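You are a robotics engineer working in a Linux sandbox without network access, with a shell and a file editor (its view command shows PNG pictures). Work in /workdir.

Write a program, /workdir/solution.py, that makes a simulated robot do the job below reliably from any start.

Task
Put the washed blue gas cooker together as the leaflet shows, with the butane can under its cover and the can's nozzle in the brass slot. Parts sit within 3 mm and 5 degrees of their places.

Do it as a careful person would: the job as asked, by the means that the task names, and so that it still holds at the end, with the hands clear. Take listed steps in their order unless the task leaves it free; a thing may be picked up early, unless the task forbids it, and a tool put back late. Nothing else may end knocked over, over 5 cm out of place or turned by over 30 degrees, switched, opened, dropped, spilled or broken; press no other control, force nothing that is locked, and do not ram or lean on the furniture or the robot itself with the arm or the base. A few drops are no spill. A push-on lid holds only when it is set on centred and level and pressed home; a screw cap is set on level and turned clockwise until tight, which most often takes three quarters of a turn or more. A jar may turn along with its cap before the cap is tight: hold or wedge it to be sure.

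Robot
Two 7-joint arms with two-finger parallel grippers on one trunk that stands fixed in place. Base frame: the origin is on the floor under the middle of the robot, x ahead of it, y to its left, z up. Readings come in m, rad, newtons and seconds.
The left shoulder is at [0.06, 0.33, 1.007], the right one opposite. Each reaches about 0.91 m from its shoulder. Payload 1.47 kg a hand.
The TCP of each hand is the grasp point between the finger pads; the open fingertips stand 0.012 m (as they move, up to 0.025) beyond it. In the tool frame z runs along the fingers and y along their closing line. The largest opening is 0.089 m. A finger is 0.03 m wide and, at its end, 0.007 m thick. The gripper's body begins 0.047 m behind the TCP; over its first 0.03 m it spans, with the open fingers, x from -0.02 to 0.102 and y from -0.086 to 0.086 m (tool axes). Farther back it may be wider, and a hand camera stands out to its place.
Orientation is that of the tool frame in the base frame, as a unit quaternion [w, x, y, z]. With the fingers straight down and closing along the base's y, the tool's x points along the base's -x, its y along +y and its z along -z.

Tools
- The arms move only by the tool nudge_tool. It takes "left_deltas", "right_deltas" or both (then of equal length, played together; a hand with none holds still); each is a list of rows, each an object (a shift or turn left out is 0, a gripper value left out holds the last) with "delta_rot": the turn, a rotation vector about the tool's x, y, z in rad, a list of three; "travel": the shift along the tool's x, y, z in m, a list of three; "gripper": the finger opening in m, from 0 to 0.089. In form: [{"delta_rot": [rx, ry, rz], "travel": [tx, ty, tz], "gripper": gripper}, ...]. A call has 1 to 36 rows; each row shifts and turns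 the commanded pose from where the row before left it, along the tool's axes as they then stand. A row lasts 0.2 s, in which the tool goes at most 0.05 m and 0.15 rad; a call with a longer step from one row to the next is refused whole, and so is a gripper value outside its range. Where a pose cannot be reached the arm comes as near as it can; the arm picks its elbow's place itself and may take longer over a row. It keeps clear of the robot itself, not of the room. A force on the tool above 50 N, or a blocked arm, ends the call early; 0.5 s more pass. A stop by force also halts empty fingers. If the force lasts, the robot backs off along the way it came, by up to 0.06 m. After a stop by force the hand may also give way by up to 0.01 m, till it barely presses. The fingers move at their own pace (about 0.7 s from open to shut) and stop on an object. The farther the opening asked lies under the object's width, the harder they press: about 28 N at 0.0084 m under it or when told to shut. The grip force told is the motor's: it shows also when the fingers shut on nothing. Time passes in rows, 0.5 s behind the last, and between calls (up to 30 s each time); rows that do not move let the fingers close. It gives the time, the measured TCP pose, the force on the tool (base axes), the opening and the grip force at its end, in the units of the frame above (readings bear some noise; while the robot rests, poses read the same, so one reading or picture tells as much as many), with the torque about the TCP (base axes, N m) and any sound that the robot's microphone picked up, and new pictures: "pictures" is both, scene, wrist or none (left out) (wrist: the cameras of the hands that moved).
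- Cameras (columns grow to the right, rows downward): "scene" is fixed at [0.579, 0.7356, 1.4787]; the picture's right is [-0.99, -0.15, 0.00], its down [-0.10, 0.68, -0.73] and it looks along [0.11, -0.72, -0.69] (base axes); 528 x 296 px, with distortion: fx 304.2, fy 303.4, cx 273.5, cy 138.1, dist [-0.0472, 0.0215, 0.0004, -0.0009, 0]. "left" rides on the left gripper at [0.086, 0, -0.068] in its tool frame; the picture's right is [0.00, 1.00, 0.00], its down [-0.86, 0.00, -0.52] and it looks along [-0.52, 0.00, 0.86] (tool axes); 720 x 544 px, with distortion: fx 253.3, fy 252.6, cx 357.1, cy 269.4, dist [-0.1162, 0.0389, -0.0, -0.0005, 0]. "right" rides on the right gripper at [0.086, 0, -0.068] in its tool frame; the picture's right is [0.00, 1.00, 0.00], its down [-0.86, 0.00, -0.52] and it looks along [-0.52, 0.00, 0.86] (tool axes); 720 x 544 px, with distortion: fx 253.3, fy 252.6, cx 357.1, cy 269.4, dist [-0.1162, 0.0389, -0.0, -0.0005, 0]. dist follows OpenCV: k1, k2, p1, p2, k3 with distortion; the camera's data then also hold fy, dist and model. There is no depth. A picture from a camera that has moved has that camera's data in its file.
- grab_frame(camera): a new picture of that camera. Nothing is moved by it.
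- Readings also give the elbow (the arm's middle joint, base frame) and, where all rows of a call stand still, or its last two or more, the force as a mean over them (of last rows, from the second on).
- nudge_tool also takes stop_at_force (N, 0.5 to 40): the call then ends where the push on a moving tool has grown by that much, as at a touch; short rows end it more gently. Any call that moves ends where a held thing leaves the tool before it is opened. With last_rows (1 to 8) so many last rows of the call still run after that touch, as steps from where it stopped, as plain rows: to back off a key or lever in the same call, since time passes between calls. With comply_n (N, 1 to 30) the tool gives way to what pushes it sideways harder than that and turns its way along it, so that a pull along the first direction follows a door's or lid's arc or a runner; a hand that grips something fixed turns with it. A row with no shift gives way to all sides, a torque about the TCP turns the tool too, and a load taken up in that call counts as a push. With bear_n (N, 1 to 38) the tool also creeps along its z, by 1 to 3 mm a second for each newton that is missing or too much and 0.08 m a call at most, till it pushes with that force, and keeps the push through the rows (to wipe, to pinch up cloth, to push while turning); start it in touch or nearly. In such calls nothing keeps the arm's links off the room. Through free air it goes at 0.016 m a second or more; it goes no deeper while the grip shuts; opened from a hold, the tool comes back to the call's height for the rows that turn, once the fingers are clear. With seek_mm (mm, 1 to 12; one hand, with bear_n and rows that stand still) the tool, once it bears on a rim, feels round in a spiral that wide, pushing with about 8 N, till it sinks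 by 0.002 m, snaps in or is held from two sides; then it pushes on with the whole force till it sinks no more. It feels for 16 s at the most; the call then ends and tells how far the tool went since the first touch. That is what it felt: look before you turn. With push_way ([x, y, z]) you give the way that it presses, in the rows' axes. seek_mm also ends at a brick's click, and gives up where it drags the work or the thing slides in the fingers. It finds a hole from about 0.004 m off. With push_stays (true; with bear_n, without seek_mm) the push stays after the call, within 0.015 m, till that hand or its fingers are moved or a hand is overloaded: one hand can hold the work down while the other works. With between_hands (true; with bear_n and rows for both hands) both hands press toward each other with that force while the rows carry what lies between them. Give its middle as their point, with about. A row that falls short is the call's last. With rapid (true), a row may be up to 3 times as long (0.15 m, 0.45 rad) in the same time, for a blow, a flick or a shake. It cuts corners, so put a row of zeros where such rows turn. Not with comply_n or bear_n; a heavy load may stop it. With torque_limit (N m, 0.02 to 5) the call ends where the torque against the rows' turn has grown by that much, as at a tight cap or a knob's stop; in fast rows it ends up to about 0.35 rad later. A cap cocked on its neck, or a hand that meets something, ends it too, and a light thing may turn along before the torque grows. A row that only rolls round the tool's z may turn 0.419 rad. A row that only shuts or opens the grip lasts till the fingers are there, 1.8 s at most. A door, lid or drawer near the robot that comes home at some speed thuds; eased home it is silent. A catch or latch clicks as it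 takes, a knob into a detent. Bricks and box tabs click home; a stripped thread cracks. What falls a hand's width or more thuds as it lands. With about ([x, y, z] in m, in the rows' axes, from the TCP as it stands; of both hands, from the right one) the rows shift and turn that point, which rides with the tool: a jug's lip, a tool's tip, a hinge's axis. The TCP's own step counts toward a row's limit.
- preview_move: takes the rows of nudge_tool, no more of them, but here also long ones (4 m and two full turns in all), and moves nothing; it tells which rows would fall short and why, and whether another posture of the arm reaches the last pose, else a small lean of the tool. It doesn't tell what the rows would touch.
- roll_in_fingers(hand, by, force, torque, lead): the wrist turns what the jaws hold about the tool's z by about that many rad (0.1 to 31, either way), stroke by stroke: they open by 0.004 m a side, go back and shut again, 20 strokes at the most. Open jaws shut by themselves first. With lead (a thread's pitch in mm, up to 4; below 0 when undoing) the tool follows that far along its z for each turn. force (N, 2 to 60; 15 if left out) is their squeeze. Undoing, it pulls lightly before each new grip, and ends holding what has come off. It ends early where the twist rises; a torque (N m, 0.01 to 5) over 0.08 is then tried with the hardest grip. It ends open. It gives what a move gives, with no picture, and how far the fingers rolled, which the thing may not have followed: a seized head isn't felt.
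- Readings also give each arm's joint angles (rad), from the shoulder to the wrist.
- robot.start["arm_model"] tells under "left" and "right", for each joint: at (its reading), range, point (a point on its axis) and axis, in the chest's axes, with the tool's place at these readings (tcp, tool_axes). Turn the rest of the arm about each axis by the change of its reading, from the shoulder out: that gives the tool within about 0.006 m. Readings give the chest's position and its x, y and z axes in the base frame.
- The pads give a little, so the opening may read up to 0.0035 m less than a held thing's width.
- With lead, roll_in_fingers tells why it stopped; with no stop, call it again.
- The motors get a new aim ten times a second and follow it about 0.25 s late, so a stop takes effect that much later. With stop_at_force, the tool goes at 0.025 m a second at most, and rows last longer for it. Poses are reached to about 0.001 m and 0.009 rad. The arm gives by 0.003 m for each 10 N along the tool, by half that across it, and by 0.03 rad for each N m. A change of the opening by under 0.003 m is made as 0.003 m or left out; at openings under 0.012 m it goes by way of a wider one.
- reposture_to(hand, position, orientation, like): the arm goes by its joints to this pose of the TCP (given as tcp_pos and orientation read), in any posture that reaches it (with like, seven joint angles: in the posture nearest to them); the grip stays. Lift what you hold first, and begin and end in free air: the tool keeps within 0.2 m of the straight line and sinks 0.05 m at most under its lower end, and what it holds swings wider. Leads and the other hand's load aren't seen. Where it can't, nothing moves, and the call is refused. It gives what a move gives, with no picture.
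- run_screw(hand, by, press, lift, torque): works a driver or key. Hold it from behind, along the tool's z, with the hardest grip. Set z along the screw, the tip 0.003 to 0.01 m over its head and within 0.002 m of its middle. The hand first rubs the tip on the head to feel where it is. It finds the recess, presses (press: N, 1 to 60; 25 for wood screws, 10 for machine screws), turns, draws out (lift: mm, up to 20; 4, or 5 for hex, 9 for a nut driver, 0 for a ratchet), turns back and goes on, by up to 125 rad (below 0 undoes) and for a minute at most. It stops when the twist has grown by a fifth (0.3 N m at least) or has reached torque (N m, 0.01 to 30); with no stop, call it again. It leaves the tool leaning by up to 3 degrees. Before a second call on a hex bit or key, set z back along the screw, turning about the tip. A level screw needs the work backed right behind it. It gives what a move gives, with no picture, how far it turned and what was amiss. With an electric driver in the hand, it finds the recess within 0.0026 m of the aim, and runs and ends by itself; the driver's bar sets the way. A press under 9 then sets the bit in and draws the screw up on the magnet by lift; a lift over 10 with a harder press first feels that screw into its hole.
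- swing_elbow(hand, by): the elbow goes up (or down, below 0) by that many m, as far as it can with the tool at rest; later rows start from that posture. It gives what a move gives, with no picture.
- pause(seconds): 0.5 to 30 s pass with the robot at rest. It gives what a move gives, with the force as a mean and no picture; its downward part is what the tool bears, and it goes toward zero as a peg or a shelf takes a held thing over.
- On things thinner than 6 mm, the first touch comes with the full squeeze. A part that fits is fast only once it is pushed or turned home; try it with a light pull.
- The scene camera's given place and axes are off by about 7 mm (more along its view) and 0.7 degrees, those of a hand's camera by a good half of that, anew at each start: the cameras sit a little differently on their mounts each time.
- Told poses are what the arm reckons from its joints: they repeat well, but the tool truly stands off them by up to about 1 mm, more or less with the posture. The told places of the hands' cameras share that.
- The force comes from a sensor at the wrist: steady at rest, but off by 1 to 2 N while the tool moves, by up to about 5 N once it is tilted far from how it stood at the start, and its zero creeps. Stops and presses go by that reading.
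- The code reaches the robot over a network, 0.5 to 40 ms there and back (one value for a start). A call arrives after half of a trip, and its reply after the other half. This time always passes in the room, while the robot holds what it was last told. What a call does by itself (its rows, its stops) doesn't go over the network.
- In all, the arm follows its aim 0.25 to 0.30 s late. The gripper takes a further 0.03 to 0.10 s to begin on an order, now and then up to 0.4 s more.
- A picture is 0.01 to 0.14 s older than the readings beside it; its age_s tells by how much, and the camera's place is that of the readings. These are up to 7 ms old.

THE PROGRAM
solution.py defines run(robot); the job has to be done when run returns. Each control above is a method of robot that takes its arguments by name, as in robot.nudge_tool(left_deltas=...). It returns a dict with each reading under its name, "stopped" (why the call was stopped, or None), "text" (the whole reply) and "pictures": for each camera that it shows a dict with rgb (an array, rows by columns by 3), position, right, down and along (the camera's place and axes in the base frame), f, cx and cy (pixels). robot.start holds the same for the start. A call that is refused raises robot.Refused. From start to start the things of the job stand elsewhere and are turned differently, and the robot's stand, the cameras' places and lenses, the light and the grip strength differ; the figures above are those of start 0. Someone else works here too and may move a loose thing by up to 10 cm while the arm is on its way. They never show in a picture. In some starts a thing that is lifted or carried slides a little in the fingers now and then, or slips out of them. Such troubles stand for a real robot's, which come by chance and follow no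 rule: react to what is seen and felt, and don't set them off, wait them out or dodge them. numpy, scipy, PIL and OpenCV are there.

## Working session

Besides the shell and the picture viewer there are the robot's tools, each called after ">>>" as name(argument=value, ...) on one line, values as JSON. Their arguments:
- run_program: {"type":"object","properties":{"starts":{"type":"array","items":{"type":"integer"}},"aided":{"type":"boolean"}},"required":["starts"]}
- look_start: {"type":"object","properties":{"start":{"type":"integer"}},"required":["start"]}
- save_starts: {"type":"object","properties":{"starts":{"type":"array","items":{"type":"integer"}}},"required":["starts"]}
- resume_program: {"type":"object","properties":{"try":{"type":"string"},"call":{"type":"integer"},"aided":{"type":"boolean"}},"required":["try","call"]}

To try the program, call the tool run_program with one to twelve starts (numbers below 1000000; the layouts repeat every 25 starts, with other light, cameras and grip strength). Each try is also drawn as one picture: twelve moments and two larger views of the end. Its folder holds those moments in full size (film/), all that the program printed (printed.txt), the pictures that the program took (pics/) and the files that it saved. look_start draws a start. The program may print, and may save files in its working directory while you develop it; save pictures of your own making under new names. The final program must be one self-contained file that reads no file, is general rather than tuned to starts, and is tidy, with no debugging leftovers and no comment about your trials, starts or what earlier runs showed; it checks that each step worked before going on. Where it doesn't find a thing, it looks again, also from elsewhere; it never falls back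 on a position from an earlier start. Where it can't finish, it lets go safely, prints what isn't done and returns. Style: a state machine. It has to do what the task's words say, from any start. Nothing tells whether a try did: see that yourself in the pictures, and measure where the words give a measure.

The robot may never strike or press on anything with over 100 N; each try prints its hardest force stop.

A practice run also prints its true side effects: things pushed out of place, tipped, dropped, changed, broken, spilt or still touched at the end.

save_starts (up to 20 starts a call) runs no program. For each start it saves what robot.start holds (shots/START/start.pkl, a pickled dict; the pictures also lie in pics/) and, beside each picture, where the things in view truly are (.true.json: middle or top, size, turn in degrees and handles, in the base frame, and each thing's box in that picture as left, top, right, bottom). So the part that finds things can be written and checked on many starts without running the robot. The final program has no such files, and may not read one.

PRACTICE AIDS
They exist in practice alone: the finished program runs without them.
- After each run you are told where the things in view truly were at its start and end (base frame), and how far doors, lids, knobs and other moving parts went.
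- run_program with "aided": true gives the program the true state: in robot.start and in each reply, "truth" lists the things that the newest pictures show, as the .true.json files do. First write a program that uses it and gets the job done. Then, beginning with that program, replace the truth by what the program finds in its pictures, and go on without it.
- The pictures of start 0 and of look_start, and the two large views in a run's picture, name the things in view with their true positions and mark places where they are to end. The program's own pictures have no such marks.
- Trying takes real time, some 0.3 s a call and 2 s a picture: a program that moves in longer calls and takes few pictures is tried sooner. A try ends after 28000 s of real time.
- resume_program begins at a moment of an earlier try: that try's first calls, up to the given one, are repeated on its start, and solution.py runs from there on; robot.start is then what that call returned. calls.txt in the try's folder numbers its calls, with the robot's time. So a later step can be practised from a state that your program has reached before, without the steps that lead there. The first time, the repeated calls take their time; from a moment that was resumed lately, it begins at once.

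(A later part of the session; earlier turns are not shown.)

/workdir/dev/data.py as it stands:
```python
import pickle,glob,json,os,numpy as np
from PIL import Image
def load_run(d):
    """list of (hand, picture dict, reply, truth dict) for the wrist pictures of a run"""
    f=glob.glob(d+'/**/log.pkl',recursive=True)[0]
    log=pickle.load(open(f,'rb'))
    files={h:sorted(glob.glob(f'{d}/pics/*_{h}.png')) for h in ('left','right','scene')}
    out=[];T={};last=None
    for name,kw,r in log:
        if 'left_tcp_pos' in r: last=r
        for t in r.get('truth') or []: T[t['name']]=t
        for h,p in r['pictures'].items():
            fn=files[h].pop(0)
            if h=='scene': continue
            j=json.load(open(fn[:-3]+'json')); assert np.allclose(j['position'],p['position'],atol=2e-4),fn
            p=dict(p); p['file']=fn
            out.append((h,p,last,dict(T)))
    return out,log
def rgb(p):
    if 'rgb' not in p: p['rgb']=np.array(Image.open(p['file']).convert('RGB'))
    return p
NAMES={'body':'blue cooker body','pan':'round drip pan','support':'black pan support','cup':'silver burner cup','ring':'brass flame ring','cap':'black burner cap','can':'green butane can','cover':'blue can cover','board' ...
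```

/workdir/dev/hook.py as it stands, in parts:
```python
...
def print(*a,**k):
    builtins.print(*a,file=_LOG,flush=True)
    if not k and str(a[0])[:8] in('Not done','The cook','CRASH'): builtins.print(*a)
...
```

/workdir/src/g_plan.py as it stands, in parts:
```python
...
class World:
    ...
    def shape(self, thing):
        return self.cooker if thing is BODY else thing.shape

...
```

```bash
cd /workdir; python dev/brief.py runs/016_start{46,47,53} | cut -c1-170; for s in 46 47 53; do echo == $s; tail -32 runs/016_start$s/dev.log | cut -c1-170; done
```

```text
== runs/016_start46
  #0 SURVE: find silver cup () None
#15 SEARCH
  #15 SEARC: find silver cup (True,) None
  #34 LIFT drip pan: #35 SLIP z814.2 F[-0.1 -0.1  0.2] open0.0
  #34 LIFT drip pan: Setback in LIFT: the part has left the hand.
#41 SEARCH
  #41 SEARC drip pan: seating drip pan einf m0.03 s262 off[ 0.7  0.2 -0. ] err[ -77.4 -193.    66.2] yaw0.0 tilt0.0/0
  #41 SEARC drip pan: find drip pan (True,) m0.82 s580 at[637.2 173.7 752. ] err[ 0.2 -1.3 -0. ] yaw0.0 tilt0.0/0
#51 APPROACH drip pan left cost0.2 lean0 spot=False
  #145 GRASP black ca: refind black cap m0.73 s98 moved[-58.9 -41.7   0. ] err[-0.1 -1.2 -0. ] yaw0.0 tilt0.0/0
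#154 APPROACH black cap right cost0.5 lean0 spot=False
  #211 APPRO butane c: preview short row 29, 30, 31, 32, 33 (row 29: the arm would meet the other arm; short by 0.009 m and 0.035 rad; no clear posture reaches the last p
  #211 APPRO butane c: preview short row 29, 30, 31, 32, 33, 34 (row 29: the arm would meet the other arm; short by 0.003 m and 0.017 rad; no clear posture reaches the la
  #211 APPRO butane c: preview short row 30, 31, 32, 33, 34 (row 30: the arm would meet the other arm; short by 0.021 m and 0.07 rad; no clear posture reaches the last po
  #211 APPRO butane c: Setback in APPROACH: there is no clear way.
#217 APPROACH butane can left cost0.7 lean60 spot=False
  #217 APPRO butane c: preview short row 29, 30, 31, 32, 33 (row 29: the arm would meet the other arm; short by 0.008 m and 0.017 rad; no clear posture reaches the last p
  #217 APPRO butane c: preview short row 29, 30, 31, 32, 33, 34 (row 29: the arm would meet the other arm; short by 0.003 m and 0.017 rad; no clear posture reaches the la
  #217 APPRO butane c: preview short row 30, 31, 32, 33, 34 (row 30: the arm would meet the other arm; short by 0.02 m and 0.07 rad; no clear posture reaches the last pos
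  #217 APPRO butane c: Setback in APPROACH: there is no clear way.
#221 APPROACH butane can left cost0.7 lean60 spot=False
  #221 APPRO butane c: preview short row 29, 30, 31, 32, 33 (row 29: the arm would meet the other arm; short by 0.008 m and 0.017 rad; no clear posture reaches the last p
  #221 APPRO butane c: preview short row 30, 31, 32, 33, 34 (row 30: the arm would meet the other arm; short by 0.024 m and 0.07 rad; no clear posture reaches the last po
  #221 APPRO butane c: preview short row 30, 31, 32, 33, 34 (row 30: the arm would meet the other arm; short by 0.02 m and 0.07 rad; no clear posture reaches the last pos
  #221 APPRO butane c: Setback in APPROACH: there is no clear way.
#225 APPROACH butane can left cost0.7 lean60 spot=False
  #225 APPRO butane c: preview short row 29, 30, 31, 32, 33 (row 29: the arm would meet the other arm; short by 0.008 m and 0.017 rad; no clear posture reaches the last p
  #225 APPRO butane c: preview short row 30, 31, 32, 33, 34 (row 30: the arm would meet the other arm; short by 0.024 m and 0.07 rad; no clear posture reaches the last po
  #225 APPRO butane c: preview short row 30, 31, 32, 33, 34 (row 30: the arm would meet the other arm; short by 0.02 m and 0.07 rad; no clear posture reaches the last pos
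  #225 APPRO butane c: Setback in APPROACH: there is no clear way.
#229 APPROACH butane can left cost0.7 lean60 spot=False
  #229 APPRO butane c: preview short row 29, 30, 31, 32, 33 (row 29: the arm would meet the other arm; short by 0.008 m and 0.017 rad; no clear posture reaches the last p
  #229 APPRO butane c: preview short row 30, 31, 32, 33, 34 (row 30: the arm would meet the other arm; short by 0.024 m and 0.07 rad; no clear posture reaches the last po
  #229 APPRO butane c: preview short row 30, 31, 32, 33, 34 (row 30: the arm would meet the other arm; short by 0.02 m and 0.07 rad; no clear posture reaches the last pos
  #229 APPRO butane c: Setback in APPROACH: there is no clear way.
#233 APPROACH butane can left cost0.7 lean60 spot=False
  #233 APPRO butane c: preview short row 29, 30, 31, 32, 33 (row 29: the arm would meet the other arm; short by 0.008 m and 0.017 rad; no clear posture reaches the last p
  #233 APPRO butane c: preview short row 30, 31, 32, 33, 34 (row 30: the arm would meet the other arm; short by 0.024 m and 0.07 rad; no clear posture reaches the last po
  #233 APPRO butane c: preview short row 30, 31, 32, 33, 34 (row 30: the arm would meet the other arm; short by 0.02 m and 0.07 rad; no clear posture reaches the last pos
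  #233 APPRO butane c: Setback in APPROACH: there is no clear way.
#237 APPROACH butane can left cost0.7 lean60 spot=False
  #237 APPRO butane c: preview short row 29, 30, 31, 32, 33 (row 29: the arm would meet the other arm; short by 0.008 m and 0.017 rad; no clear posture reaches the last p
  #237 APPRO butane c: preview short row 30, 31, 32, 33, 34 (row 30: the arm would meet the other arm; short by 0.024 m and 0.07 rad; no clear posture reaches the last po
  #237 APPRO butane c: preview short row 30, 31, 32, 33, 34 (row 30: the arm would meet the other arm; short by 0.02 m and 0.07 rad; no clear posture reaches the last pos
  #237 APPRO butane c: Setback in APPROACH: there is no clear way.
#241 APPROACH butane can left cost0.7 lean60 spot=False
  #241 APPRO butane c: preview short row 29, 30, 31, 32, 33 (row 29: the arm would meet the other arm; short by 0.008 m and 0.017 rad; no clear posture reaches the last p
  #241 APPRO butane c: preview short row 30, 31, 32, 33, 34 (row 30: the arm would meet the other arm; short by 0.024 m and 0.07 rad; no clear posture reaches the last po
  #241 APPRO butane c: preview short row 30, 31, 32, 33, 34 (row 30: the arm would meet the other arm; short by 0.02 m and 0.07 rad; no clear posture reaches the last pos
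  #241 APPRO butane c: Setback in APPROACH: there is no clear way.
#245 APPROACH butane can left cost0.7 lean60 spot=False
  #245 APPRO butane c: preview short row 29, 30, 31, 32, 33 (row 29: the arm would meet the other arm; short by 0.008 m and 0.017 rad; no clear posture reaches the last p
  #245 APPRO butane c: preview short row 30, 31, 32, 33, 34 (row 30: the arm would meet the other arm; short by 0.024 m and 0.07 rad; no clear posture reaches the last po
  #245 APPRO butane c: preview short row 30, 31, 32, 33, 34 (row 30: the arm would meet the other arm; short by 0.02 m and 0.07 rad; no clear posture reaches the last pos
  #245 APPRO butane c: Setback in APPROACH: there is no clear way.
#249 GIVE_UP
== runs/016_start47
  #33 insert drip pan left ['860.1', '859.3', '846.9']    at[-0.6  0.4  0.1] F[ 0.  -0.5  0.3]
  #138 GRASP pan supp: refind pan support m0.76 s340 moved[-57.6 -24.3  -0. ] err[-0.5 -0.2  0.6] yaw-0.0 tilt0.0/0
#147 APPROACH pan support right cost0.0 lean0 spot=False
  #175 APPRO butane c: preview short row 27, 28, 29, 30, 31, 32 (row 27: the arm would meet the other arm; short by 0.006 m and 0.017 rad; no clear posture reaches the la
  #175 APPRO butane c: preview short row 27, 28, 29, 30, 31, 32 (row 27: the arm would meet the other arm; short by 0.003 m and 0.017 rad; no clear posture reaches the la
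  #175 APPRO butane c: preview short row 28, 29, 30, 31, 32, 34 (row 28: the arm would meet the other arm; short by 0.021 m and 0.07 rad; no clear posture reaches the las
  #175 APPRO butane c: #183 reposture
  #175 APPRO butane c: Setback in APPROACH: the arm fell short.
#190 APPROACH butane can left cost0.9 lean60 spot=False
  #190 APPRO butane c: preview short row 2, 3, 4, 5 (row 2: the arm would meet the other arm; short by 0.02 m and 0.0 rad; no clear posture reaches the last pose from her
  #190 APPRO butane c: preview short row 2, 3, 4, 5, 6 (row 2: the arm would meet the other arm; short by 0.016 m and 0.0 rad; no clear posture reaches the last pose from
  #190 APPRO butane c: preview short row 2, 3, 4, 5, 6 (row 2: the arm would meet the other arm; short by 0.012 m and 0.0 rad; no clear posture reaches the last pose from
  #190 APPRO butane c: #195 reposture
  #190 APPRO butane c: Setback in APPROACH: the arm fell short.
#202 APPROACH butane can left cost0.9 lean60 spot=False
  #202 APPRO butane c: preview short row 2, 3, 4, 5 (row 2: the arm would meet the other arm; short by 0.02 m and 0.0 rad; no clear posture reaches the last pose from her
  #202 APPRO butane c: preview short row 2, 3, 4, 5, 6 (row 2: the arm would meet the other arm; short by 0.016 m and 0.0 rad; no clear posture reaches the last pose from
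  #202 APPRO butane c: preview short row 2, 3, 4, 5, 6 (row 2: the arm would meet the other arm; short by 0.012 m and 0.0 rad; no clear posture reaches the last pose from
  #202 APPRO butane c: #207 reposture
  #202 APPRO butane c: Setback in APPROACH: the arm fell short.
#214 APPROACH butane can left cost0.9 lean60 spot=False
  #214 APPRO butane c: preview short row 2, 3, 4, 5 (row 2: the arm would meet the other arm; short by 0.02 m and 0.0 rad; no clear posture reaches the last pose from her
  #214 APPRO butane c: preview short row 2, 3, 4, 5, 6 (row 2: the arm would meet the other arm; short by 0.016 m and 0.0 rad; no clear posture reaches the last pose from
  #214 APPRO butane c: preview short row 2, 3, 4, 5, 6 (row 2: the arm would meet the other arm; short by 0.012 m and 0.0 rad; no clear posture reaches the last pose from
  #214 APPRO butane c: #219 reposture
  #214 APPRO butane c: Setback in APPROACH: the arm fell short.
#226 APPROACH butane can left cost0.9 lean60 spot=False
  #226 APPRO butane c: preview short row 2, 3, 4, 5 (row 2: the arm would meet the other arm; short by 0.02 m and 0.0 rad; no clear posture reaches the last pose from her
  #226 APPRO butane c: preview short row 2, 3, 4, 5, 6 (row 2: the arm would meet the other arm; short by 0.016 m and 0.0 rad; no clear posture reaches the last pose from
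  #226 APPRO butane c: preview short row 2, 3, 4, 5, 6 (row 2: the arm would meet the other arm; short by 0.012 m and 0.0 rad; no clear posture reaches the last pose from
  #226 APPRO butane c: #231 reposture
  #226 APPRO butane c: Setback in APPROACH: the arm fell short.
#238 APPROACH butane can left cost0.9 lean60 spot=False
  #238 APPRO butane c: preview short row 2, 3, 4, 5 (row 2: the arm would meet the other arm; short by 0.02 m and 0.0 rad; no clear posture reaches the last pose from her
  #238 APPRO butane c: preview short row 2, 3, 4, 5, 6 (row 2: the arm would meet the other arm; short by 0.016 m and 0.0 rad; no clear posture reaches the last pose from
  #238 APPRO butane c: preview short row 2, 3, 4, 5, 6 (row 2: the arm would meet the other arm; short by 0.012 m and 0.0 rad; no clear posture reaches the last pose from
  #238 APPRO butane c: #243 reposture
  #238 APPRO butane c: Setback in APPROACH: the arm fell short.
#250 APPROACH butane can left cost0.9 lean60 spot=False
  #250 APPRO butane c: preview short row 2, 3, 4, 5 (row 2: the arm would meet the other arm; short by 0.02 m and 0.0 rad; no clear posture reaches the last pose from her
  #250 APPRO butane c: preview short row 2, 3, 4, 5, 6 (row 2: the arm would meet the other arm; short by 0.016 m and 0.0 rad; no clear posture reaches the last pose from
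  #250 APPRO butane c: preview short row 2, 3, 4, 5, 6 (row 2: the arm would meet the other arm; short by 0.012 m and 0.0 rad; no clear posture reaches the last pose from
  #250 APPRO butane c: #255 reposture
  #250 APPRO butane c: Setback in APPROACH: the arm fell short.
#262 APPROACH butane can left cost0.9 lean60 spot=False
  #262 APPRO butane c: preview short row 2, 3, 4, 5 (row 2: the arm would meet the other arm; short by 0.02 m and 0.0 rad; no clear posture reaches the last pose from her
  #262 APPRO butane c: preview short row 2, 3, 4, 5, 6 (row 2: the arm would meet the other arm; short by 0.016 m and 0.0 rad; no clear posture reaches the last pose from
  #262 APPRO butane c: preview short row 2, 3, 4, 5, 6 (row 2: the arm would meet the other arm; short by 0.012 m and 0.0 rad; no clear posture reaches the last pose from
  #262 APPRO butane c: #267 reposture
  #262 APPRO butane c: Setback in APPROACH: the arm fell short.
#274 APPROACH butane can left cost0.9 lean60 spot=False
  #274 APPRO butane c: preview short row 2, 3, 4, 5 (row 2: the arm would meet the other arm; short by 0.02 m and 0.0 rad; no clear posture reaches the last pose from her
  #274 APPRO butane c: preview short row 2, 3, 4, 5, 6 (row 2: the arm would meet the other arm; short by 0.016 m and 0.0 rad; no clear posture reaches the last pose from
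  #274 APPRO butane c: preview short row 2, 3, 4, 5, 6 (row 2: the arm would meet the other arm; short by 0.012 m and 0.0 rad; no clear posture reaches the last pose from
  #274 APPRO butane c: #279 reposture
  #274 APPRO butane c: Setback in APPROACH: the arm fell short.
#280 GIVE_UP
== runs/016_start53
  #91 ALIGN brass ri: held m0.38 s142 change[-0.4  0.   0.2][ 0.1 -0.4  0. ] err[-0.2  0.4  0.4] yaw0.0 tilt0.4/1
  #101 INSPE brass ri: seating brass ring e0.39 m0.38 s155 off[-1.   0.4 -0. ] err[-0.4  1.5  0.1] yaw0.0 tilt0.0/0
  #133 INSPE black ca: seating black cap e0.93 m0.54 s104 off[ 1.1 -0.3 -0.4] err[ 0.2 -0.7 -1.7] yaw0.0 tilt3.7/0
  #165 APPRO butane c: preview short row 30, 31, 32, 33 (row 30: the arm would meet the other arm; short by 0.006 m and 0.017 rad; no clear posture reaches the last pose 
  #165 APPRO butane c: preview short row 30, 31, 32, 33, 34 (row 30: the arm would meet the other arm; short by 0.006 m and 0.017 rad; no clear posture reaches the last p
  #165 APPRO butane c: preview short row 30, 31, 32, 33, 34 (row 30: the arm would meet the other arm; short by 0.005 m and 0.017 rad; no clear posture reaches the last p
  #165 APPRO butane c: Setback in APPROACH: there is no clear way.
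#171 APPROACH butane can left cost0.6 lean75 spot=False
  #171 APPRO butane c: preview short row 30, 31, 32, 33 (row 30: the arm would meet the other arm; short by 0.006 m and 0.017 rad; no clear posture reaches the last pose 
  #171 APPRO butane c: preview short row 30, 31, 32, 33, 34 (row 30: the arm would meet the other arm; short by 0.005 m and 0.017 rad; no clear posture reaches the last p
  #171 APPRO butane c: preview short row 30, 31, 32, 33, 34 (row 30: the arm would meet the other arm; short by 0.003 m and 0.017 rad; no clear posture reaches the last p
  #171 APPRO butane c: Setback in APPROACH: there is no clear way.
#175 APPROACH butane can left cost0.6 lean75 spot=False
  #175 APPRO butane c: preview short row 30, 31, 32, 33 (row 30: the arm would meet the other arm; short by 0.006 m and 0.017 rad; no clear posture reaches the last pose 
  #175 APPRO butane c: preview short row 30, 31, 32, 33, 34 (row 30: the arm would meet the other arm; short by 0.005 m and 0.017 rad; no clear posture reaches the last p
  #175 APPRO butane c: preview short row 30, 31, 32, 33, 34 (row 30: the arm would meet the other arm; short by 0.003 m and 0.017 rad; no clear posture reaches the last p
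  #175 APPRO butane c: Setback in APPROACH: there is no clear way.
#179 APPROACH butane can left cost0.6 lean75 spot=False
  #179 APPRO butane c: preview short row 30, 31, 32, 33 (row 30: the arm would meet the other arm; short by 0.006 m and 0.017 rad; no clear posture reaches the last pose 
  #179 APPRO butane c: preview short row 30, 31, 32, 33, 34 (row 30: the arm would meet the other arm; short by 0.006 m and 0.017 rad; no clear posture reaches the last p
  #179 APPRO butane c: preview short row 30, 31, 32, 33, 34 (row 30: the arm would meet the other arm; short by 0.003 m and 0.017 rad; no clear posture reaches the last p
  #179 APPRO butane c: Setback in APPROACH: there is no clear way.
#183 APPROACH butane can left cost0.6 lean75 spot=False
  #183 APPRO butane c: preview short row 30, 31, 32, 33 (row 30: the arm would meet the other arm; short by 0.008 m and 0.035 rad; no clear posture reaches the last pose 
  #183 APPRO butane c: preview short row 30, 31, 32, 33, 34 (row 30: the arm would meet the other arm; short by 0.006 m and 0.017 rad; no clear posture reaches the last p
  #183 APPRO butane c: preview short row 30, 31, 32, 33, 34 (row 30: the arm would meet the other arm; short by 0.003 m and 0.017 rad; no clear posture reaches the last p
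  #183 APPRO butane c: Setback in APPROACH: there is no clear way.
#187 APPROACH butane can left cost0.6 lean75 spot=False
  #187 APPRO butane c: preview short row 30, 31, 32, 33 (row 30: the arm would meet the other arm; short by 0.008 m and 0.035 rad; no clear posture reaches the last pose 
  #187 APPRO butane c: preview short row 30, 31, 32, 33, 34 (row 30: the arm would meet the other arm; short by 0.006 m and 0.017 rad; no clear posture reaches the last p
  #187 APPRO butane c: preview short row 30, 31, 32, 33, 34 (row 30: the arm would meet the other arm; short by 0.003 m and 0.017 rad; no clear posture reaches the last p
  #187 APPRO butane c: Setback in APPROACH: there is no clear way.
#191 APPROACH butane can left cost0.6 lean75 spot=False
  #191 APPRO butane c: preview short row 30, 31, 32, 33 (row 30: the arm would meet the other arm; short by 0.008 m and 0.035 rad; no clear posture reaches the last pose 
  #191 APPRO butane c: preview short row 30, 31, 32, 33, 34 (row 30: the arm would meet the other arm; short by 0.006 m and 0.017 rad; no clear posture reaches the last p
  #191 APPRO butane c: preview short row 30, 31, 32, 33, 34 (row 30: the arm would meet the other arm; short by 0.003 m and 0.017 rad; no clear posture reaches the last p
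  #191 APPRO butane c: Setback in APPROACH: there is no clear way.
#195 APPROACH butane can left cost0.6 lean75 spot=False
  #195 APPRO butane c: preview short row 30, 31, 32, 33 (row 30: the arm would meet the other arm; short by 0.008 m and 0.035 rad; no clear posture reaches the last pose 
  #195 APPRO butane c: preview short row 30, 31, 32, 33, 34 (row 30: the arm would meet the other arm; short by 0.006 m and 0.017 rad; no clear posture reaches the last p
  #195 APPRO butane c: preview short row 30, 31, 32, 33, 34 (row 30: the arm would meet the other arm; short by 0.003 m and 0.017 rad; no clear posture reaches the last p
  #195 APPRO butane c: Setback in APPROACH: there is no clear way.
#199 APPROACH butane can left cost0.6 lean75 spot=False
  #199 APPRO butane c: preview short row 30, 31, 32, 33 (row 30: the arm would meet the other arm; short by 0.008 m and 0.035 rad; no clear posture reaches the last pose 
  #199 APPRO butane c: preview short row 30, 31, 32, 33, 34 (row 30: the arm would meet the other arm; short by 0.006 m and 0.017 rad; no clear posture reaches the last p
  #199 APPRO butane c: preview short row 30, 31, 32, 33, 34 (row 30: the arm would meet the other arm; short by 0.003 m and 0.017 rad; no clear posture reaches the last p
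  #199 APPRO butane c: Setback in APPROACH: there is no clear way.
#203 GIVE_UP
== 46
   preview short row 30, 31, 32, 33, 34 (row 30: the arm would meet the other arm; short by 0.02 m and 0.07 rad; no clear posture reaches the last pose from here; it d
Setback in APPROACH: there is no clear way.
#233 RECOVER
#233 PLAN
#233 APPROACH butane can left cost0.7 lean60 spot=False
   preview short row 29, 30, 31, 32, 33 (row 29: the arm would meet the other arm; short by 0.008 m and 0.017 rad; no clear posture reaches the last pose from here; it
   preview short row 30, 31, 32, 33, 34 (row 30: the arm would meet the other arm; short by 0.024 m and 0.07 rad; no clear posture reaches the last pose from here; it 
   preview short row 30, 31, 32, 33, 34 (row 30: the arm would meet the other arm; short by 0.02 m and 0.07 rad; no clear posture reaches the last pose from here; it d
Setback in APPROACH: there is no clear way.
#237 RECOVER
#237 PLAN
#237 APPROACH butane can left cost0.7 lean60 spot=False
   preview short row 29, 30, 31, 32, 33 (row 29: the arm would meet the other arm; short by 0.008 m and 0.017 rad; no clear posture reaches the last pose from here; it
   preview short row 30, 31, 32, 33, 34 (row 30: the arm would meet the other arm; short by 0.024 m and 0.07 rad; no clear posture reaches the last pose from here; it 
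   preview short row 30, 31, 32, 33, 34 (row 30: the arm would meet the other arm; short by 0.02 m and 0.07 rad; no clear posture reaches the last pose from here; it d
Setback in APPROACH: there is no clear way.
#241 RECOVER
#241 PLAN
#241 APPROACH butane can left cost0.7 lean60 spot=False
   preview short row 29, 30, 31, 32, 33 (row 29: the arm would meet the other arm; short by 0.008 m and 0.017 rad; no clear posture reaches the last pose from here; it
   preview short row 30, 31, 32, 33, 34 (row 30: the arm would meet the other arm; short by 0.024 m and 0.07 rad; no clear posture reaches the last pose from here; it 
   preview short row 30, 31, 32, 33, 34 (row 30: the arm would meet the other arm; short by 0.02 m and 0.07 rad; no clear posture reaches the last pose from here; it d
Setback in APPROACH: there is no clear way.
#245 RECOVER
#245 PLAN
#245 APPROACH butane can left cost0.7 lean60 spot=False
   preview short row 29, 30, 31, 32, 33 (row 29: the arm would meet the other arm; short by 0.008 m and 0.017 rad; no clear posture reaches the last pose from here; it
   preview short row 30, 31, 32, 33, 34 (row 30: the arm would meet the other arm; short by 0.024 m and 0.07 rad; no clear posture reaches the last pose from here; it 
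   preview short row 30, 31, 32, 33, 34 (row 30: the arm would meet the other arm; short by 0.02 m and 0.07 rad; no clear posture reaches the last pose from here; it d
Setback in APPROACH: there is no clear way.
#249 GIVE_UP
Not done: butane can, can cover
== 47
#238 APPROACH butane can left cost0.9 lean60 spot=False
   preview short row 2, 3, 4, 5 (row 2: the arm would meet the other arm; short by 0.02 m and 0.0 rad; no clear posture reaches the last pose from here; it does with t
   preview short row 2, 3, 4, 5, 6 (row 2: the arm would meet the other arm; short by 0.016 m and 0.0 rad; no clear posture reaches the last pose from here; it does wi
   preview short row 2, 3, 4, 5, 6 (row 2: the arm would meet the other arm; short by 0.012 m and 0.0 rad; no clear posture reaches the last pose from here; it does wi
   #243 reposture 
Setback in APPROACH: the arm fell short.
#244 RECOVER
#250 PLAN
#250 APPROACH butane can left cost0.9 lean60 spot=False
   preview short row 2, 3, 4, 5 (row 2: the arm would meet the other arm; short by 0.02 m and 0.0 rad; no clear posture reaches the last pose from here; it does with t
   preview short row 2, 3, 4, 5, 6 (row 2: the arm would meet the other arm; short by 0.016 m and 0.0 rad; no clear posture reaches the last pose from here; it does wi
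   preview short row 2, 3, 4, 5, 6 (row 2: the arm would meet the other arm; short by 0.012 m and 0.0 rad; no clear posture reaches the last pose from here; it does wi
   #255 reposture 
Setback in APPROACH: the arm fell short.
#256 RECOVER
#262 PLAN
#262 APPROACH butane can left cost0.9 lean60 spot=False
   preview short row 2, 3, 4, 5 (row 2: the arm would meet the other arm; short by 0.02 m and 0.0 rad; no clear posture reaches the last pose from here; it does with t
   preview short row 2, 3, 4, 5, 6 (row 2: the arm would meet the other arm; short by 0.016 m and 0.0 rad; no clear posture reaches the last pose from here; it does wi
   preview short row 2, 3, 4, 5, 6 (row 2: the arm would meet the other arm; short by 0.012 m and 0.0 rad; no clear posture reaches the last pose from here; it does wi
   #267 reposture 
Setback in APPROACH: the arm fell short.
#268 RECOVER
#274 PLAN
#274 APPROACH butane can left cost0.9 lean60 spot=False
   preview short row 2, 3, 4, 5 (row 2: the arm would meet the other arm; short by 0.02 m and 0.0 rad; no clear posture reaches the last pose from here; it does with t
   preview short row 2, 3, 4, 5, 6 (row 2: the arm would meet the other arm; short by 0.016 m and 0.0 rad; no clear posture reaches the last pose from here; it does wi
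   preview short row 2, 3, 4, 5, 6 (row 2: the arm would meet the other arm; short by 0.012 m and 0.0 rad; no clear posture reaches the last pose from here; it does wi
   #279 reposture 
Setback in APPROACH: the arm fell short.
#280 GIVE_UP
Not done: butane can, can cover
== 53
   preview short row 30, 31, 32, 33, 34 (row 30: the arm would meet the other arm; short by 0.003 m and 0.017 rad; no clear posture reaches the last pose from here; it
Setback in APPROACH: there is no clear way.
#187 RECOVER
#187 PLAN
#187 APPROACH butane can left cost0.6 lean75 spot=False
   preview short row 30, 31, 32, 33 (row 30: the arm would meet the other arm; short by 0.008 m and 0.035 rad; no clear posture reaches the last pose from here; it doe
   preview short row 30, 31, 32, 33, 34 (row 30: the arm would meet the other arm; short by 0.006 m and 0.017 rad; no clear posture reaches the last pose from here; it
   preview short row 30, 31, 32, 33, 34 (row 30: the arm would meet the other arm; short by 0.003 m and 0.017 rad; no clear posture reaches the last pose from here; it
Setback in APPROACH: there is no clear way.
#191 RECOVER
#191 PLAN
#191 APPROACH butane can left cost0.6 lean75 spot=False
   preview short row 30, 31, 32, 33 (row 30: the arm would meet the other arm; short by 0.008 m and 0.035 rad; no clear posture reaches the last pose from here; it doe
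   preview short row 30, 31, 32, 33, 34 (row 30: the arm would meet the other arm; short by 0.006 m and 0.017 rad; no clear posture reaches the last pose from here; it
   preview short row 30, 31, 32, 33, 34 (row 30: the arm would meet the other arm; short by 0.003 m and 0.017 rad; no clear posture reaches the last pose from here; it
Setback in APPROACH: there is no clear way.
#195 RECOVER
#195 PLAN
#195 APPROACH butane can left cost0.6 lean75 spot=False
   preview short row 30, 31, 32, 33 (row 30: the arm would meet the other arm; short by 0.008 m and 0.035 rad; no clear posture reaches the last pose from here; it doe
   preview short row 30, 31, 32, 33, 34 (row 30: the arm would meet the other arm; short by 0.006 m and 0.017 rad; no clear posture reaches the last pose from here; it
   preview short row 30, 31, 32, 33, 34 (row 30: the arm would meet the other arm; short by 0.003 m and 0.017 rad; no clear posture reaches the last pose from here; it
Setback in APPROACH: there is no clear way.
#199 RECOVER
#199 PLAN
#199 APPROACH butane can left cost0.6 lean75 spot=False
   preview short row 30, 31, 32, 33 (row 30: the arm would meet the other arm; short by 0.008 m and 0.035 rad; no clear posture reaches the last pose from here; it doe
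   preview short row 30, 31, 32, 33, 34 (row 30: the arm would meet the other arm; short by 0.006 m and 0.017 rad; no clear posture reaches the last pose from here; it
   preview short row 30, 31, 32, 33, 34 (row 30: the arm would meet the other arm; short by 0.003 m and 0.017 rad; no clear posture reaches the last pose from here; it
Setback in APPROACH: there is no clear way.
#203 GIVE_UP
Not done: butane can, can cover
```

```bash
cd /workdir; cat runs/016_start55/dev.log | cut -c1-170 | head -70
```

```text
#0 SURVEY
   find cooker body () m0.64 s983 at[ 660.  -110.3  752. ] err[-0.  -0.2  0.3] yaw-0.2 tilt0.0/0
   find can cover () m0.71 s314 at[ 566.8 -460.6  752.3] err[-0.2 -0.6  0.3] yaw-0.0 tilt0.0/0
   find butane can () m0.75 s734 at[ 502.3 -164.9  751.8] err[-0.7  0.1  0.3] yaw0.0 tilt0.0/0
   find drip pan () None
   find pan support () m0.63 s765 at[ 742.1 -343.3  752.4] err[ 0.1 -0.3  0.9] yaw-0.1 tilt0.0/0
   find brass ring () m0.65 s628 at[537.8 154.1 752.4] err[-0.2  0.1  0.9] yaw0.0 tilt0.0/0
   find black cap () m0.46 s388 at[718.9 270.5 752.4] err[-0.1  0.5  0.4] yaw0.0 tilt0.0/0
   find silver cup () m0.50 s636 at[503.2 -81.  752.4] err[0.2 0.  0.4] yaw0.0 tilt0.0/0
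   board [ 660.1 -110.1  752.2] [-0.6  1.6 -2.7] [ 1.3 -2.2 -0. ]
#15 PLAN
#15 SEARCH
   find drip pan (False,) m0.75 s261 at[735.3 125.5 752.2] err[0.3 0.5 0.2] yaw0.0 tilt0.0/0
   find drip pan (True,) m0.75 s261 at[735.3 125.5 752.2] err[0.3 0.5 0.2] yaw0.0 tilt0.0/0
#25 PLAN
#25 APPROACH drip pan left cost0.2 lean0 spot=False
   find drip pan () None
   refind drip pan None
#30 PLAN
#30 SEARCH
   find drip pan (False,) None
   find drip pan (True,) None
   find drip pan (False,) None
   find drip pan (True,) None
   find drip pan (False,) None
   find drip pan (True,) None
#81 PLAN
#81 SEARCH
   find drip pan (False,) None
   find drip pan (True,) None
   find drip pan (False,) None
   find drip pan (True,) None
   find drip pan (False,) None
   find drip pan (True,) None
#136 PLAN
#136 SEARCH
   find drip pan (False,) None
   find drip pan (True,) None
   find drip pan (False,) None
   find drip pan (True,) None
   find drip pan (False,) None
   find drip pan (True,) None
#191 PLAN
#191 GIVE_UP
Not done: drip pan, silver cup, brass ring, black cap, pan support, butane can, can cover
```

```bash
cd /workdir; ls runs/016_start55/pics | head -30; cat dev/mont.py; cat dev/lib.py | head -60
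```

```text
000_left.json
000_left.png
000_right.json
000_right.png
000_scene.json
000_scene.png
004_left.json
004_left.png
006_left.json
006_left.png
009_left.json
009_left.png
013_right.json
013_right.png
016_right.json
016_right.png
018_right.json
018_right.png
026_right.json
026_right.png
030_right.json
030_right.png
033_right.json
033_right.png
042_left.json
042_left.png
046_left.json
046_left.png
049_left.json
049_left.png
import sys
from PIL import Image
# usage: mont.py out cols scale [crop=l,t,r,b] [rot] files...
a=sys.argv[1:]
out,cols,sc=a[0],int(a[1]),float(a[2]); a=a[3:]
crop=None;rot=False
if a[0].startswith('crop='): crop=[int(v) for v in a[0][5:].split(',')]; a=a[1:]
if a[0]=='rot': rot=True; a=a[1:]
ims=[]
for f in a:
    im=Image.open(f).convert('RGB')
    if crop: im=im.crop(crop)
    if rot: im=im.rotate(180)
    ims.append(im.resize((int(im.width*sc),int(im.height*sc)),Image.LANCZOS))
w=max(i.width for i in ims);h=max(i.height for i in ims)
W=Image.new('RGB',(w*cols,h*((len(ims)+cols-1)//cols)))
for k,i in enumerate(ims): W.paste(i,(w*(k%cols),h*(k//cols)))
W.save(out)
import sys,time,os; sys.path.insert(0,'dev')
os.environ.setdefault('OMP_NUM_THREADS','1'); os.environ.setdefault('OPENBLAS_NUM_THREADS','1')
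from data import *
for f in sorted(glob.glob('src/*.py')): exec(compile(open(f).read(),f,'exec'))
np.set_printoptions(precision=3,suppress=True,linewidth=170)
exec(open('dev/env.py').read().split("linewidth=170)\n")[1])
KEY={'body':BODY,'pan':PAN,'cup':CUP,'ring':RING,'cap':CAP,'support':SUPPORT,'can':CAN,'cover':COVER,'board':BOARD}
def truth_world(s):
    T={}
    for f in glob.glob(f'shots/{s}/pics/*.true.json'):
        for t in json.load(open(f))['things']: T[t['name']]=t
    W=World()
    for k,th in KEY.items():
        t=T.get(NAMES[k])
        if t is None or k=='board': continue
        W.poses[th]=tpose(k,t)
        if k in('cup','ring','cap') and t['tilt']>5:
            R=rot(Y*-t['tilt']*DEG); W.poses[th]=pose(np.array(t['centre'])-R@Z*t['size'][2]/2,R)
    b=T.get(NAMES['board']); xy=b['centre'][:2] if b else {1:(.71,.09),6:(.66,.04),9:(.66,-.06),17:(.71,-.01)}.get(s,W.poses[BODY][:2,3])
    W.poses[BOARD]=pose([*xy,0.752]); W.stance=W.poses[BODY]
    return W
def start_of(s): return pickle.load(open(f'shots/{s}/start.pkl','rb'))
```

```bash
cd /workdir; python dev/mont.py v/m.png 2 1.0 runs/016_start55/pics/{006_left,009_left,042_left,046_left}.png; ls runs/016_start55/pics | grep png | tr '\n' ' '
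```

```text
000_left.png 000_right.png 000_scene.png 004_left.png 006_left.png 009_left.png 013_right.png 016_right.png 018_right.png 026_right.png 030_right.png 033_right.png 042_left.png 046_left.png 049_left.png 053_left.png 057_left.png 061_left.png 065_left.png 068_left.png 074_right.png 078_right.png 081_right.png 085_right.png 091_left.png 095_left.png 100_right.png 104_right.png 111_left.png 115_left.png 119_left.png 123_left.png 126_left.png 129_left.png 133_left.png 138_right.png 141_right.png 145_right.png 148_right.png 154_left.png 157_left.png 163_right.png 166_right.png 172_left.png 175_left.png 180_left.png 183_left.png 186_left.png 190_left.png 193_left.png 199_right.png 203_right.png 206_right.png 209_right.png 215_left.png 218_left.png 224_right.png 227_right.png 
```

View /workdir/v/m.png

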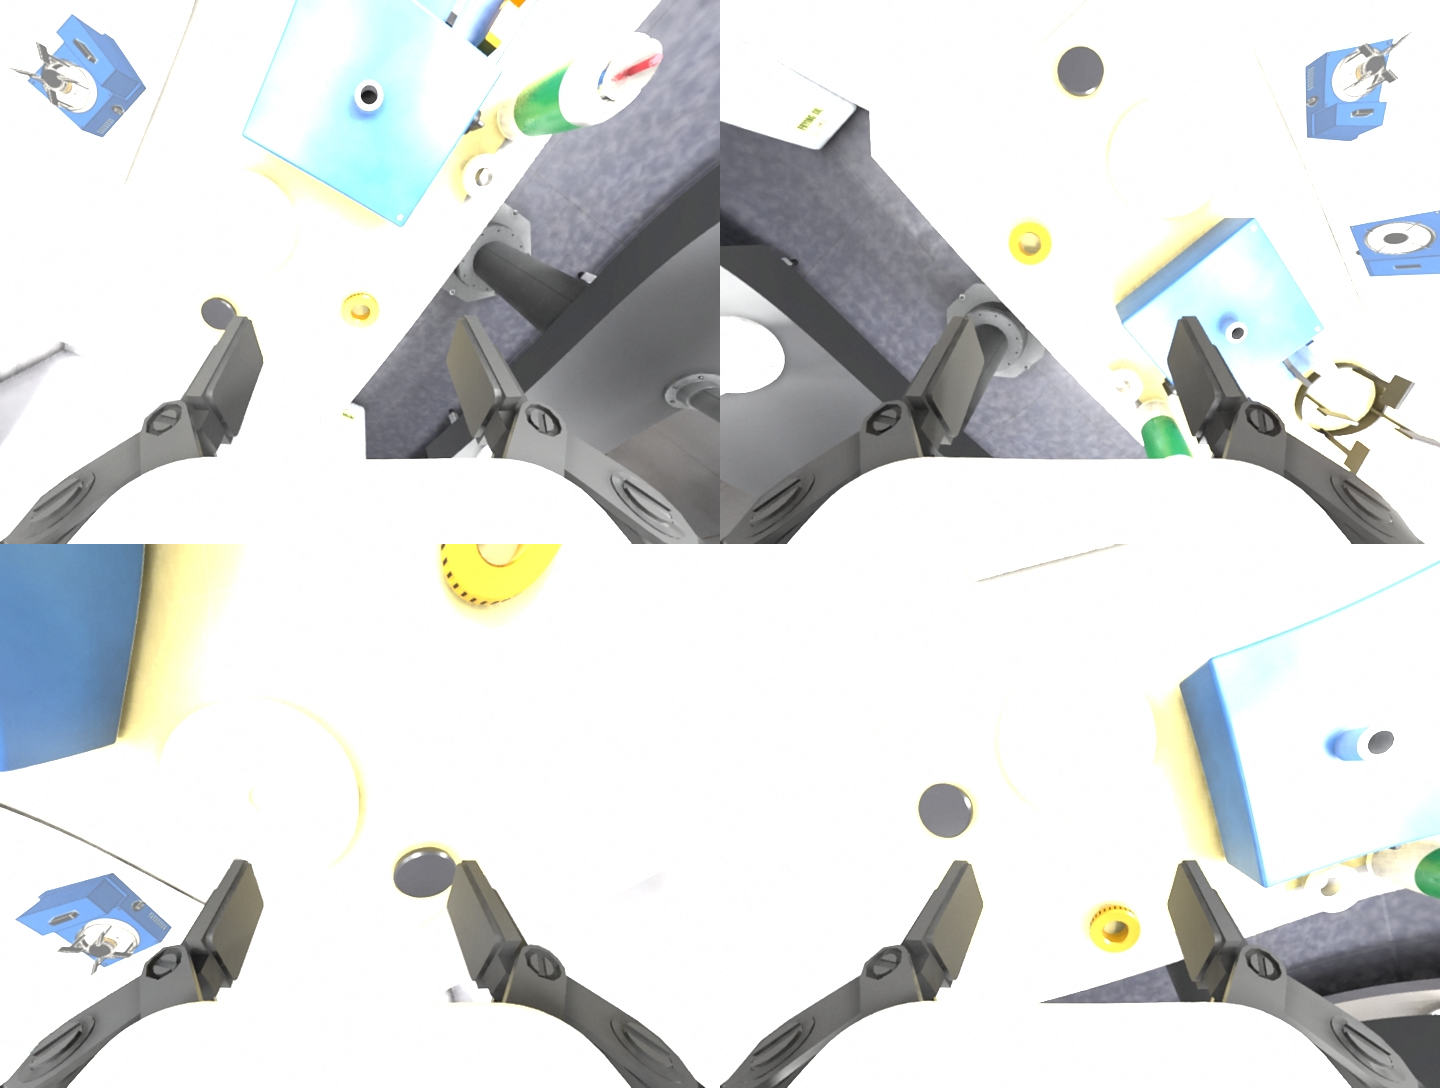

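```bash
cd /workdir; python dev/mont.py v/m.png 2 1.0 runs/016_start55/pics/{016_right,030_right,000_scene,000_left}.png; python - <<'E'
import glob,numpy as np
from PIL import Image
seen={}
for d in sorted(glob.glob('runs/*_start*'))+sorted(glob.glob('shots/*')):
    s=int(d.split('start')[-1].split('/')[-1])
    if s in seen: continue
    try: r=[np.array(Image.open(f'{d}/pics/000_{c}.png').convert('RGB')) for c in ('left','right','scene')]
    except Exception as e: continue
    seen[s]=[((im[:int(im.shape[0]*.8)].min(2)>250).mean(),np.percentile(im.max(2),75)) for im in r]
for s in sorted(seen): print(s,' '.join(f'{a:.2f}/{b:.0f}' for a,b in seen[s]),end=' | ')
E
```

```text
0 0.00/135 0.00/138 0.02/162 | 1 0.00/167 0.00/163 0.01/185 | 2 0.05/214 0.02/195 0.10/231 | 3 0.00/166 0.00/160 0.00/154 | 4 0.00/139 0.00/141 0.01/160 | 5 0.01/166 0.03/179 0.00/170 | 6 0.00/155 0.00/158 0.00/166 | 7 0.00/150 0.01/173 0.00/164 | 8 0.02/170 0.00/143 0.00/158 | 9 0.01/160 0.01/169 0.00/166 | 10 0.00/148 0.00/156 0.00/175 | 11 0.00/144 0.01/182 0.00/154 | 12 0.01/159 0.00/158 0.00/163 | 13 0.00/163 0.00/152 0.00/161 | 14 0.00/161 0.00/153 0.01/165 | 15 0.00/158 0.01/164 0.00/151 | 16 0.00/148 0.01/172 0.00/148 | 17 0.00/163 0.00/175 0.01/169 | 18 0.03/184 0.04/185 0.00/164 | 19 0.00/174 0.00/147 0.03/190 | 20 0.00/158 0.00/189 0.00/177 | 21 0.00/133 0.00/147 0.00/152 | 22 0.02/186 0.02/199 0.03/191 | 23 0.01/165 0.01/172 0.01/166 | 24 0.00/154 0.01/169 0.03/153 | 25 0.01/173 0.00/156 0.02/176 | 26 0.00/150 0.00/133 0.02/169 | 27 0.02/178 0.03/178 0.05/213 | 28 0.05/213 0.01/187 0.02/179 | 29 0.00/196 0.02/191 0.00/150 | 30 0.00/152 0.00/157 0.01/162 | 31 0.02/163 0.00/157 0.00/154 | 32 0.02/185 0.00/162 0.02/162 | 33 0.00/159 0.00/145 0.00/148 | 34 0.02/173 0.00/160 0.00/153 | 35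 0.03/185 0.00/141 0.02/173 | 36 0.10/237 0.02/189 0.03/193 | 37 0.00/148 0.00/146 0.00/159 | 38 0.01/178 0.00/163 0.00/179 | 39 0.01/156 0.00/153 0.00/152 | 40 0.00/171 0.00/174 0.10/178 | 41 0.00/150 0.00/164 0.00/150 | 42 0.01/156 0.01/154 0.01/181 | 43 0.01/175 0.00/166 0.00/176 | 44 0.00/146 0.00/134 0.02/168 | 45 0.03/179 0.00/159 0.02/171 | 46 0.02/176 0.01/179 0.00/167 | 47 0.00/171 0.00/150 0.00/174 | 48 0.00/173 0.00/179 0.01/177 | 49 0.01/166 0.01/180 0.00/150 | 52 0.02/167 0.00/153 0.02/173 | 53 0.01/168 0.00/158 0.00/157 | 55 0.59/255 0.01/174 0.00/140 | 56 0.01/180 0.00/161 0.01/182 | 
```

View /workdir/v/m.png

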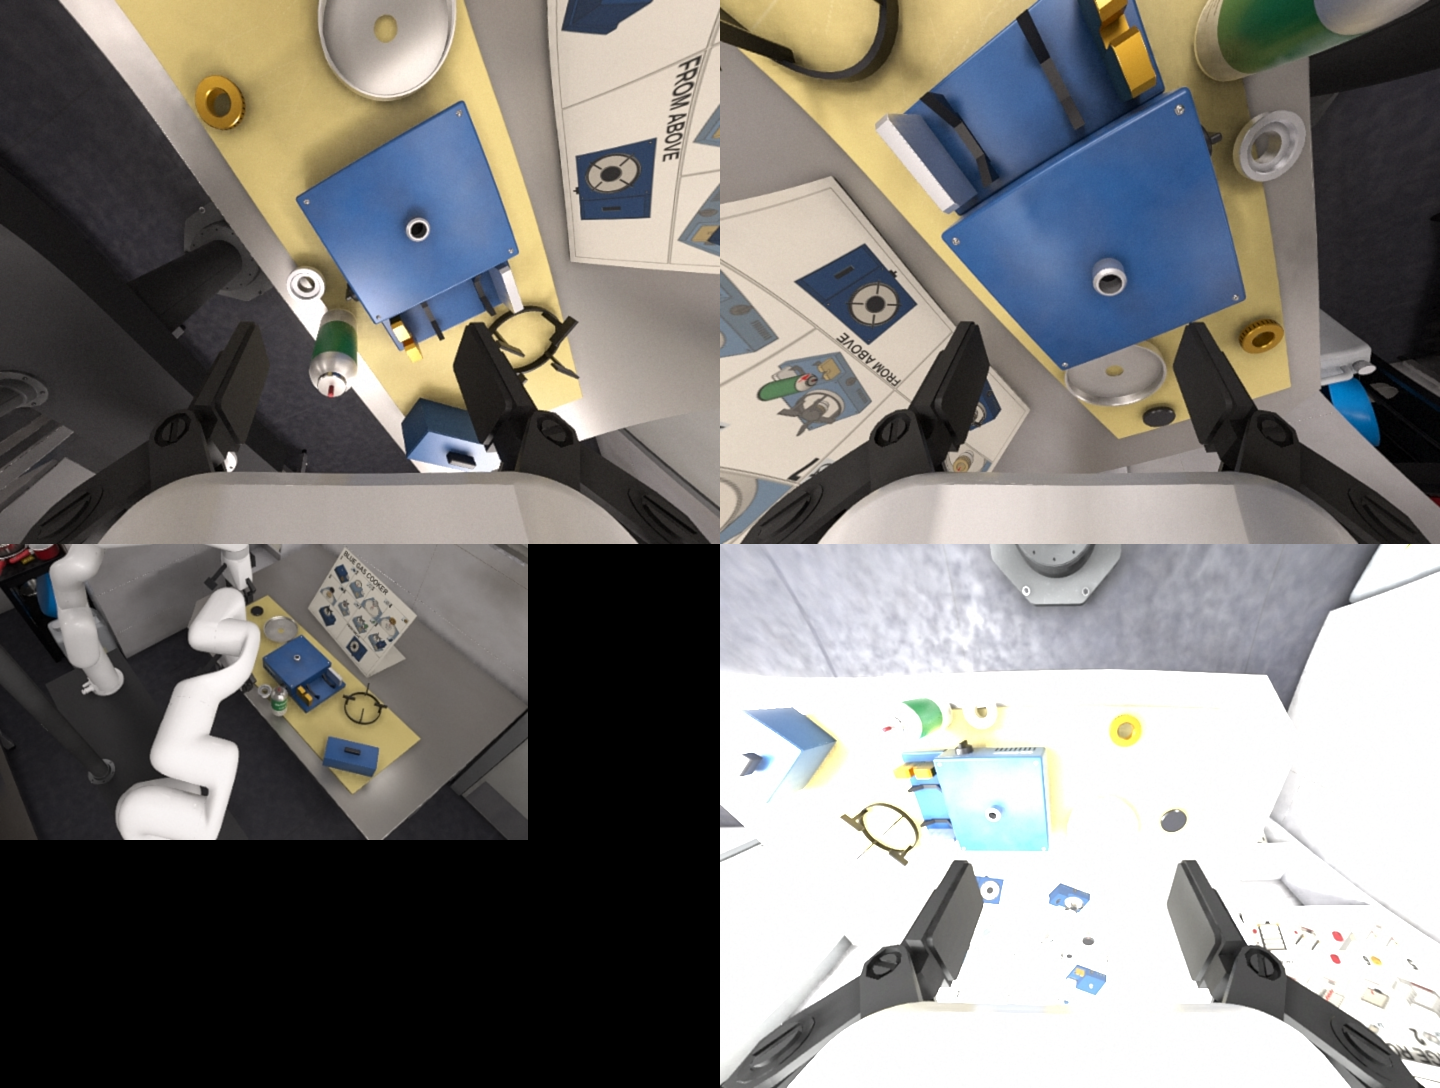

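>>> save_starts(starts=[1000,1001,1002,1003,1004,1005,1006,1007,1008,1009,1010,1011,1012,1013,1014,1015,1016,1017,1018,1019])

```text
shots/1000: start.pkl, pics/000_scene.true.json, pics/000_right.true.json, pics/000_left.true.json
shots/1001: start.pkl, pics/000_scene.true.json, pics/000_right.true.json, pics/000_left.true.json
shots/1002: start.pkl, pics/000_scene.true.json, pics/000_right.true.json, pics/000_left.true.json
shots/1003: start.pkl, pics/000_scene.true.json, pics/000_right.true.json, pics/000_left.true.json
shots/1004: start.pkl, pics/000_scene.true.json, pics/000_right.true.json, pics/000_left.true.json
shots/1005: start.pkl, pics/000_scene.true.json, pics/000_right.true.json, pics/000_left.true.json
shots/1006: start.pkl, pics/000_scene.true.json, pics/000_right.true.json, pics/000_left.true.json
shots/1007: start.pkl, pics/000_scene.true.json, pics/000_right.true.json, pics/000_left.true.json
shots/1008: start.pkl, pics/000_scene.true.json, pics/000_right.true.json, pics/000_left.true.json
shots/1009: start.pkl, pics/000_scene.true.json, pics/000_right.true.json, pics/000_left.true.json
shots/1010: start.pkl, pics/000_scene.true.json, pics/000_right.true.json, pics/000_left.true.json
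shots/1011: start.pkl, pics/000_scene.true.json, pics/000_right.true.json, pics/000_left.true.json
shots/1012: start.pkl, pics/000_scene.true.json, pics/000_right.true.json, pics/000_left.true.json
shots/1013: start.pkl, pics/000_scene.true.json, pics/000_right.true.json, pics/000_left.true.json
shots/1014: start.pkl, pics/000_scene.true.json, pics/000_right.true.json, pics/000_left.true.json
shots/1015: start.pkl, pics/000_scene.true.json, pics/000_right.true.json, pics/000_left.true.json
shots/1016: start.pkl, pics/000_scene.true.json, pics/000_right.true.json, pics/000_left.true.json
shots/1017: start.pkl, pics/000_scene.true.json, pics/000_right.true.json, pics/000_left.true.json
shots/1018: start.pkl, pics/000_scene.true.json, pics/000_right.true.json, pics/000_left.true.json
shots/1019: start.pkl, pics/000_scene.true.json, pics/000_right.true.json, pics/000_left.true.json
```

>>> save_starts(starts=[1020,1021,1022,1023,1024,1025,1026,1027,1028,1029,1030,1031,1032,1033,1034,1035,1036,1037,1038,1039])

```text
shots/1020: start.pkl, pics/000_scene.true.json, pics/000_right.true.json, pics/000_left.true.json
shots/1021: start.pkl, pics/000_scene.true.json, pics/000_right.true.json, pics/000_left.true.json
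shots/1022: start.pkl, pics/000_scene.true.json, pics/000_right.true.json, pics/000_left.true.json
shots/1023: start.pkl, pics/000_scene.true.json, pics/000_right.true.json, pics/000_left.true.json
shots/1024: start.pkl, pics/000_scene.true.json, pics/000_right.true.json, pics/000_left.true.json
shots/1025: start.pkl, pics/000_scene.true.json, pics/000_right.true.json, pics/000_left.true.json
shots/1026: start.pkl, pics/000_scene.true.json, pics/000_right.true.json, pics/000_left.true.json
shots/1027: start.pkl, pics/000_scene.true.json, pics/000_right.true.json, pics/000_left.true.json
shots/1028: start.pkl, pics/000_scene.true.json, pics/000_right.true.json, pics/000_left.true.json
shots/1029: start.pkl, pics/000_scene.true.json, pics/000_right.true.json, pics/000_left.true.json
shots/1030: start.pkl, pics/000_scene.true.json, pics/000_right.true.json, pics/000_left.true.json
shots/1031: start.pkl, pics/000_scene.true.json, pics/000_right.true.json, pics/000_left.true.json
shots/1032: start.pkl, pics/000_scene.true.json, pics/000_right.true.json, pics/000_left.true.json
shots/1033: start.pkl, pics/000_scene.true.json, pics/000_right.true.json, pics/000_left.true.json
shots/1034: start.pkl, pics/000_scene.true.json, pics/000_right.true.json, pics/000_left.true.json
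shots/1035: start.pkl, pics/000_scene.true.json, pics/000_right.true.json, pics/000_left.true.json
shots/1036: start.pkl, pics/000_scene.true.json, pics/000_right.true.json, pics/000_left.true.json
shots/1037: start.pkl, pics/000_scene.true.json, pics/000_right.true.json, pics/000_left.true.json
shots/1038: start.pkl, pics/000_scene.true.json, pics/000_right.true.json, pics/000_left.true.json
shots/1039: start.pkl, pics/000_scene.true.json, pics/000_right.true.json, pics/000_left.true.json
```

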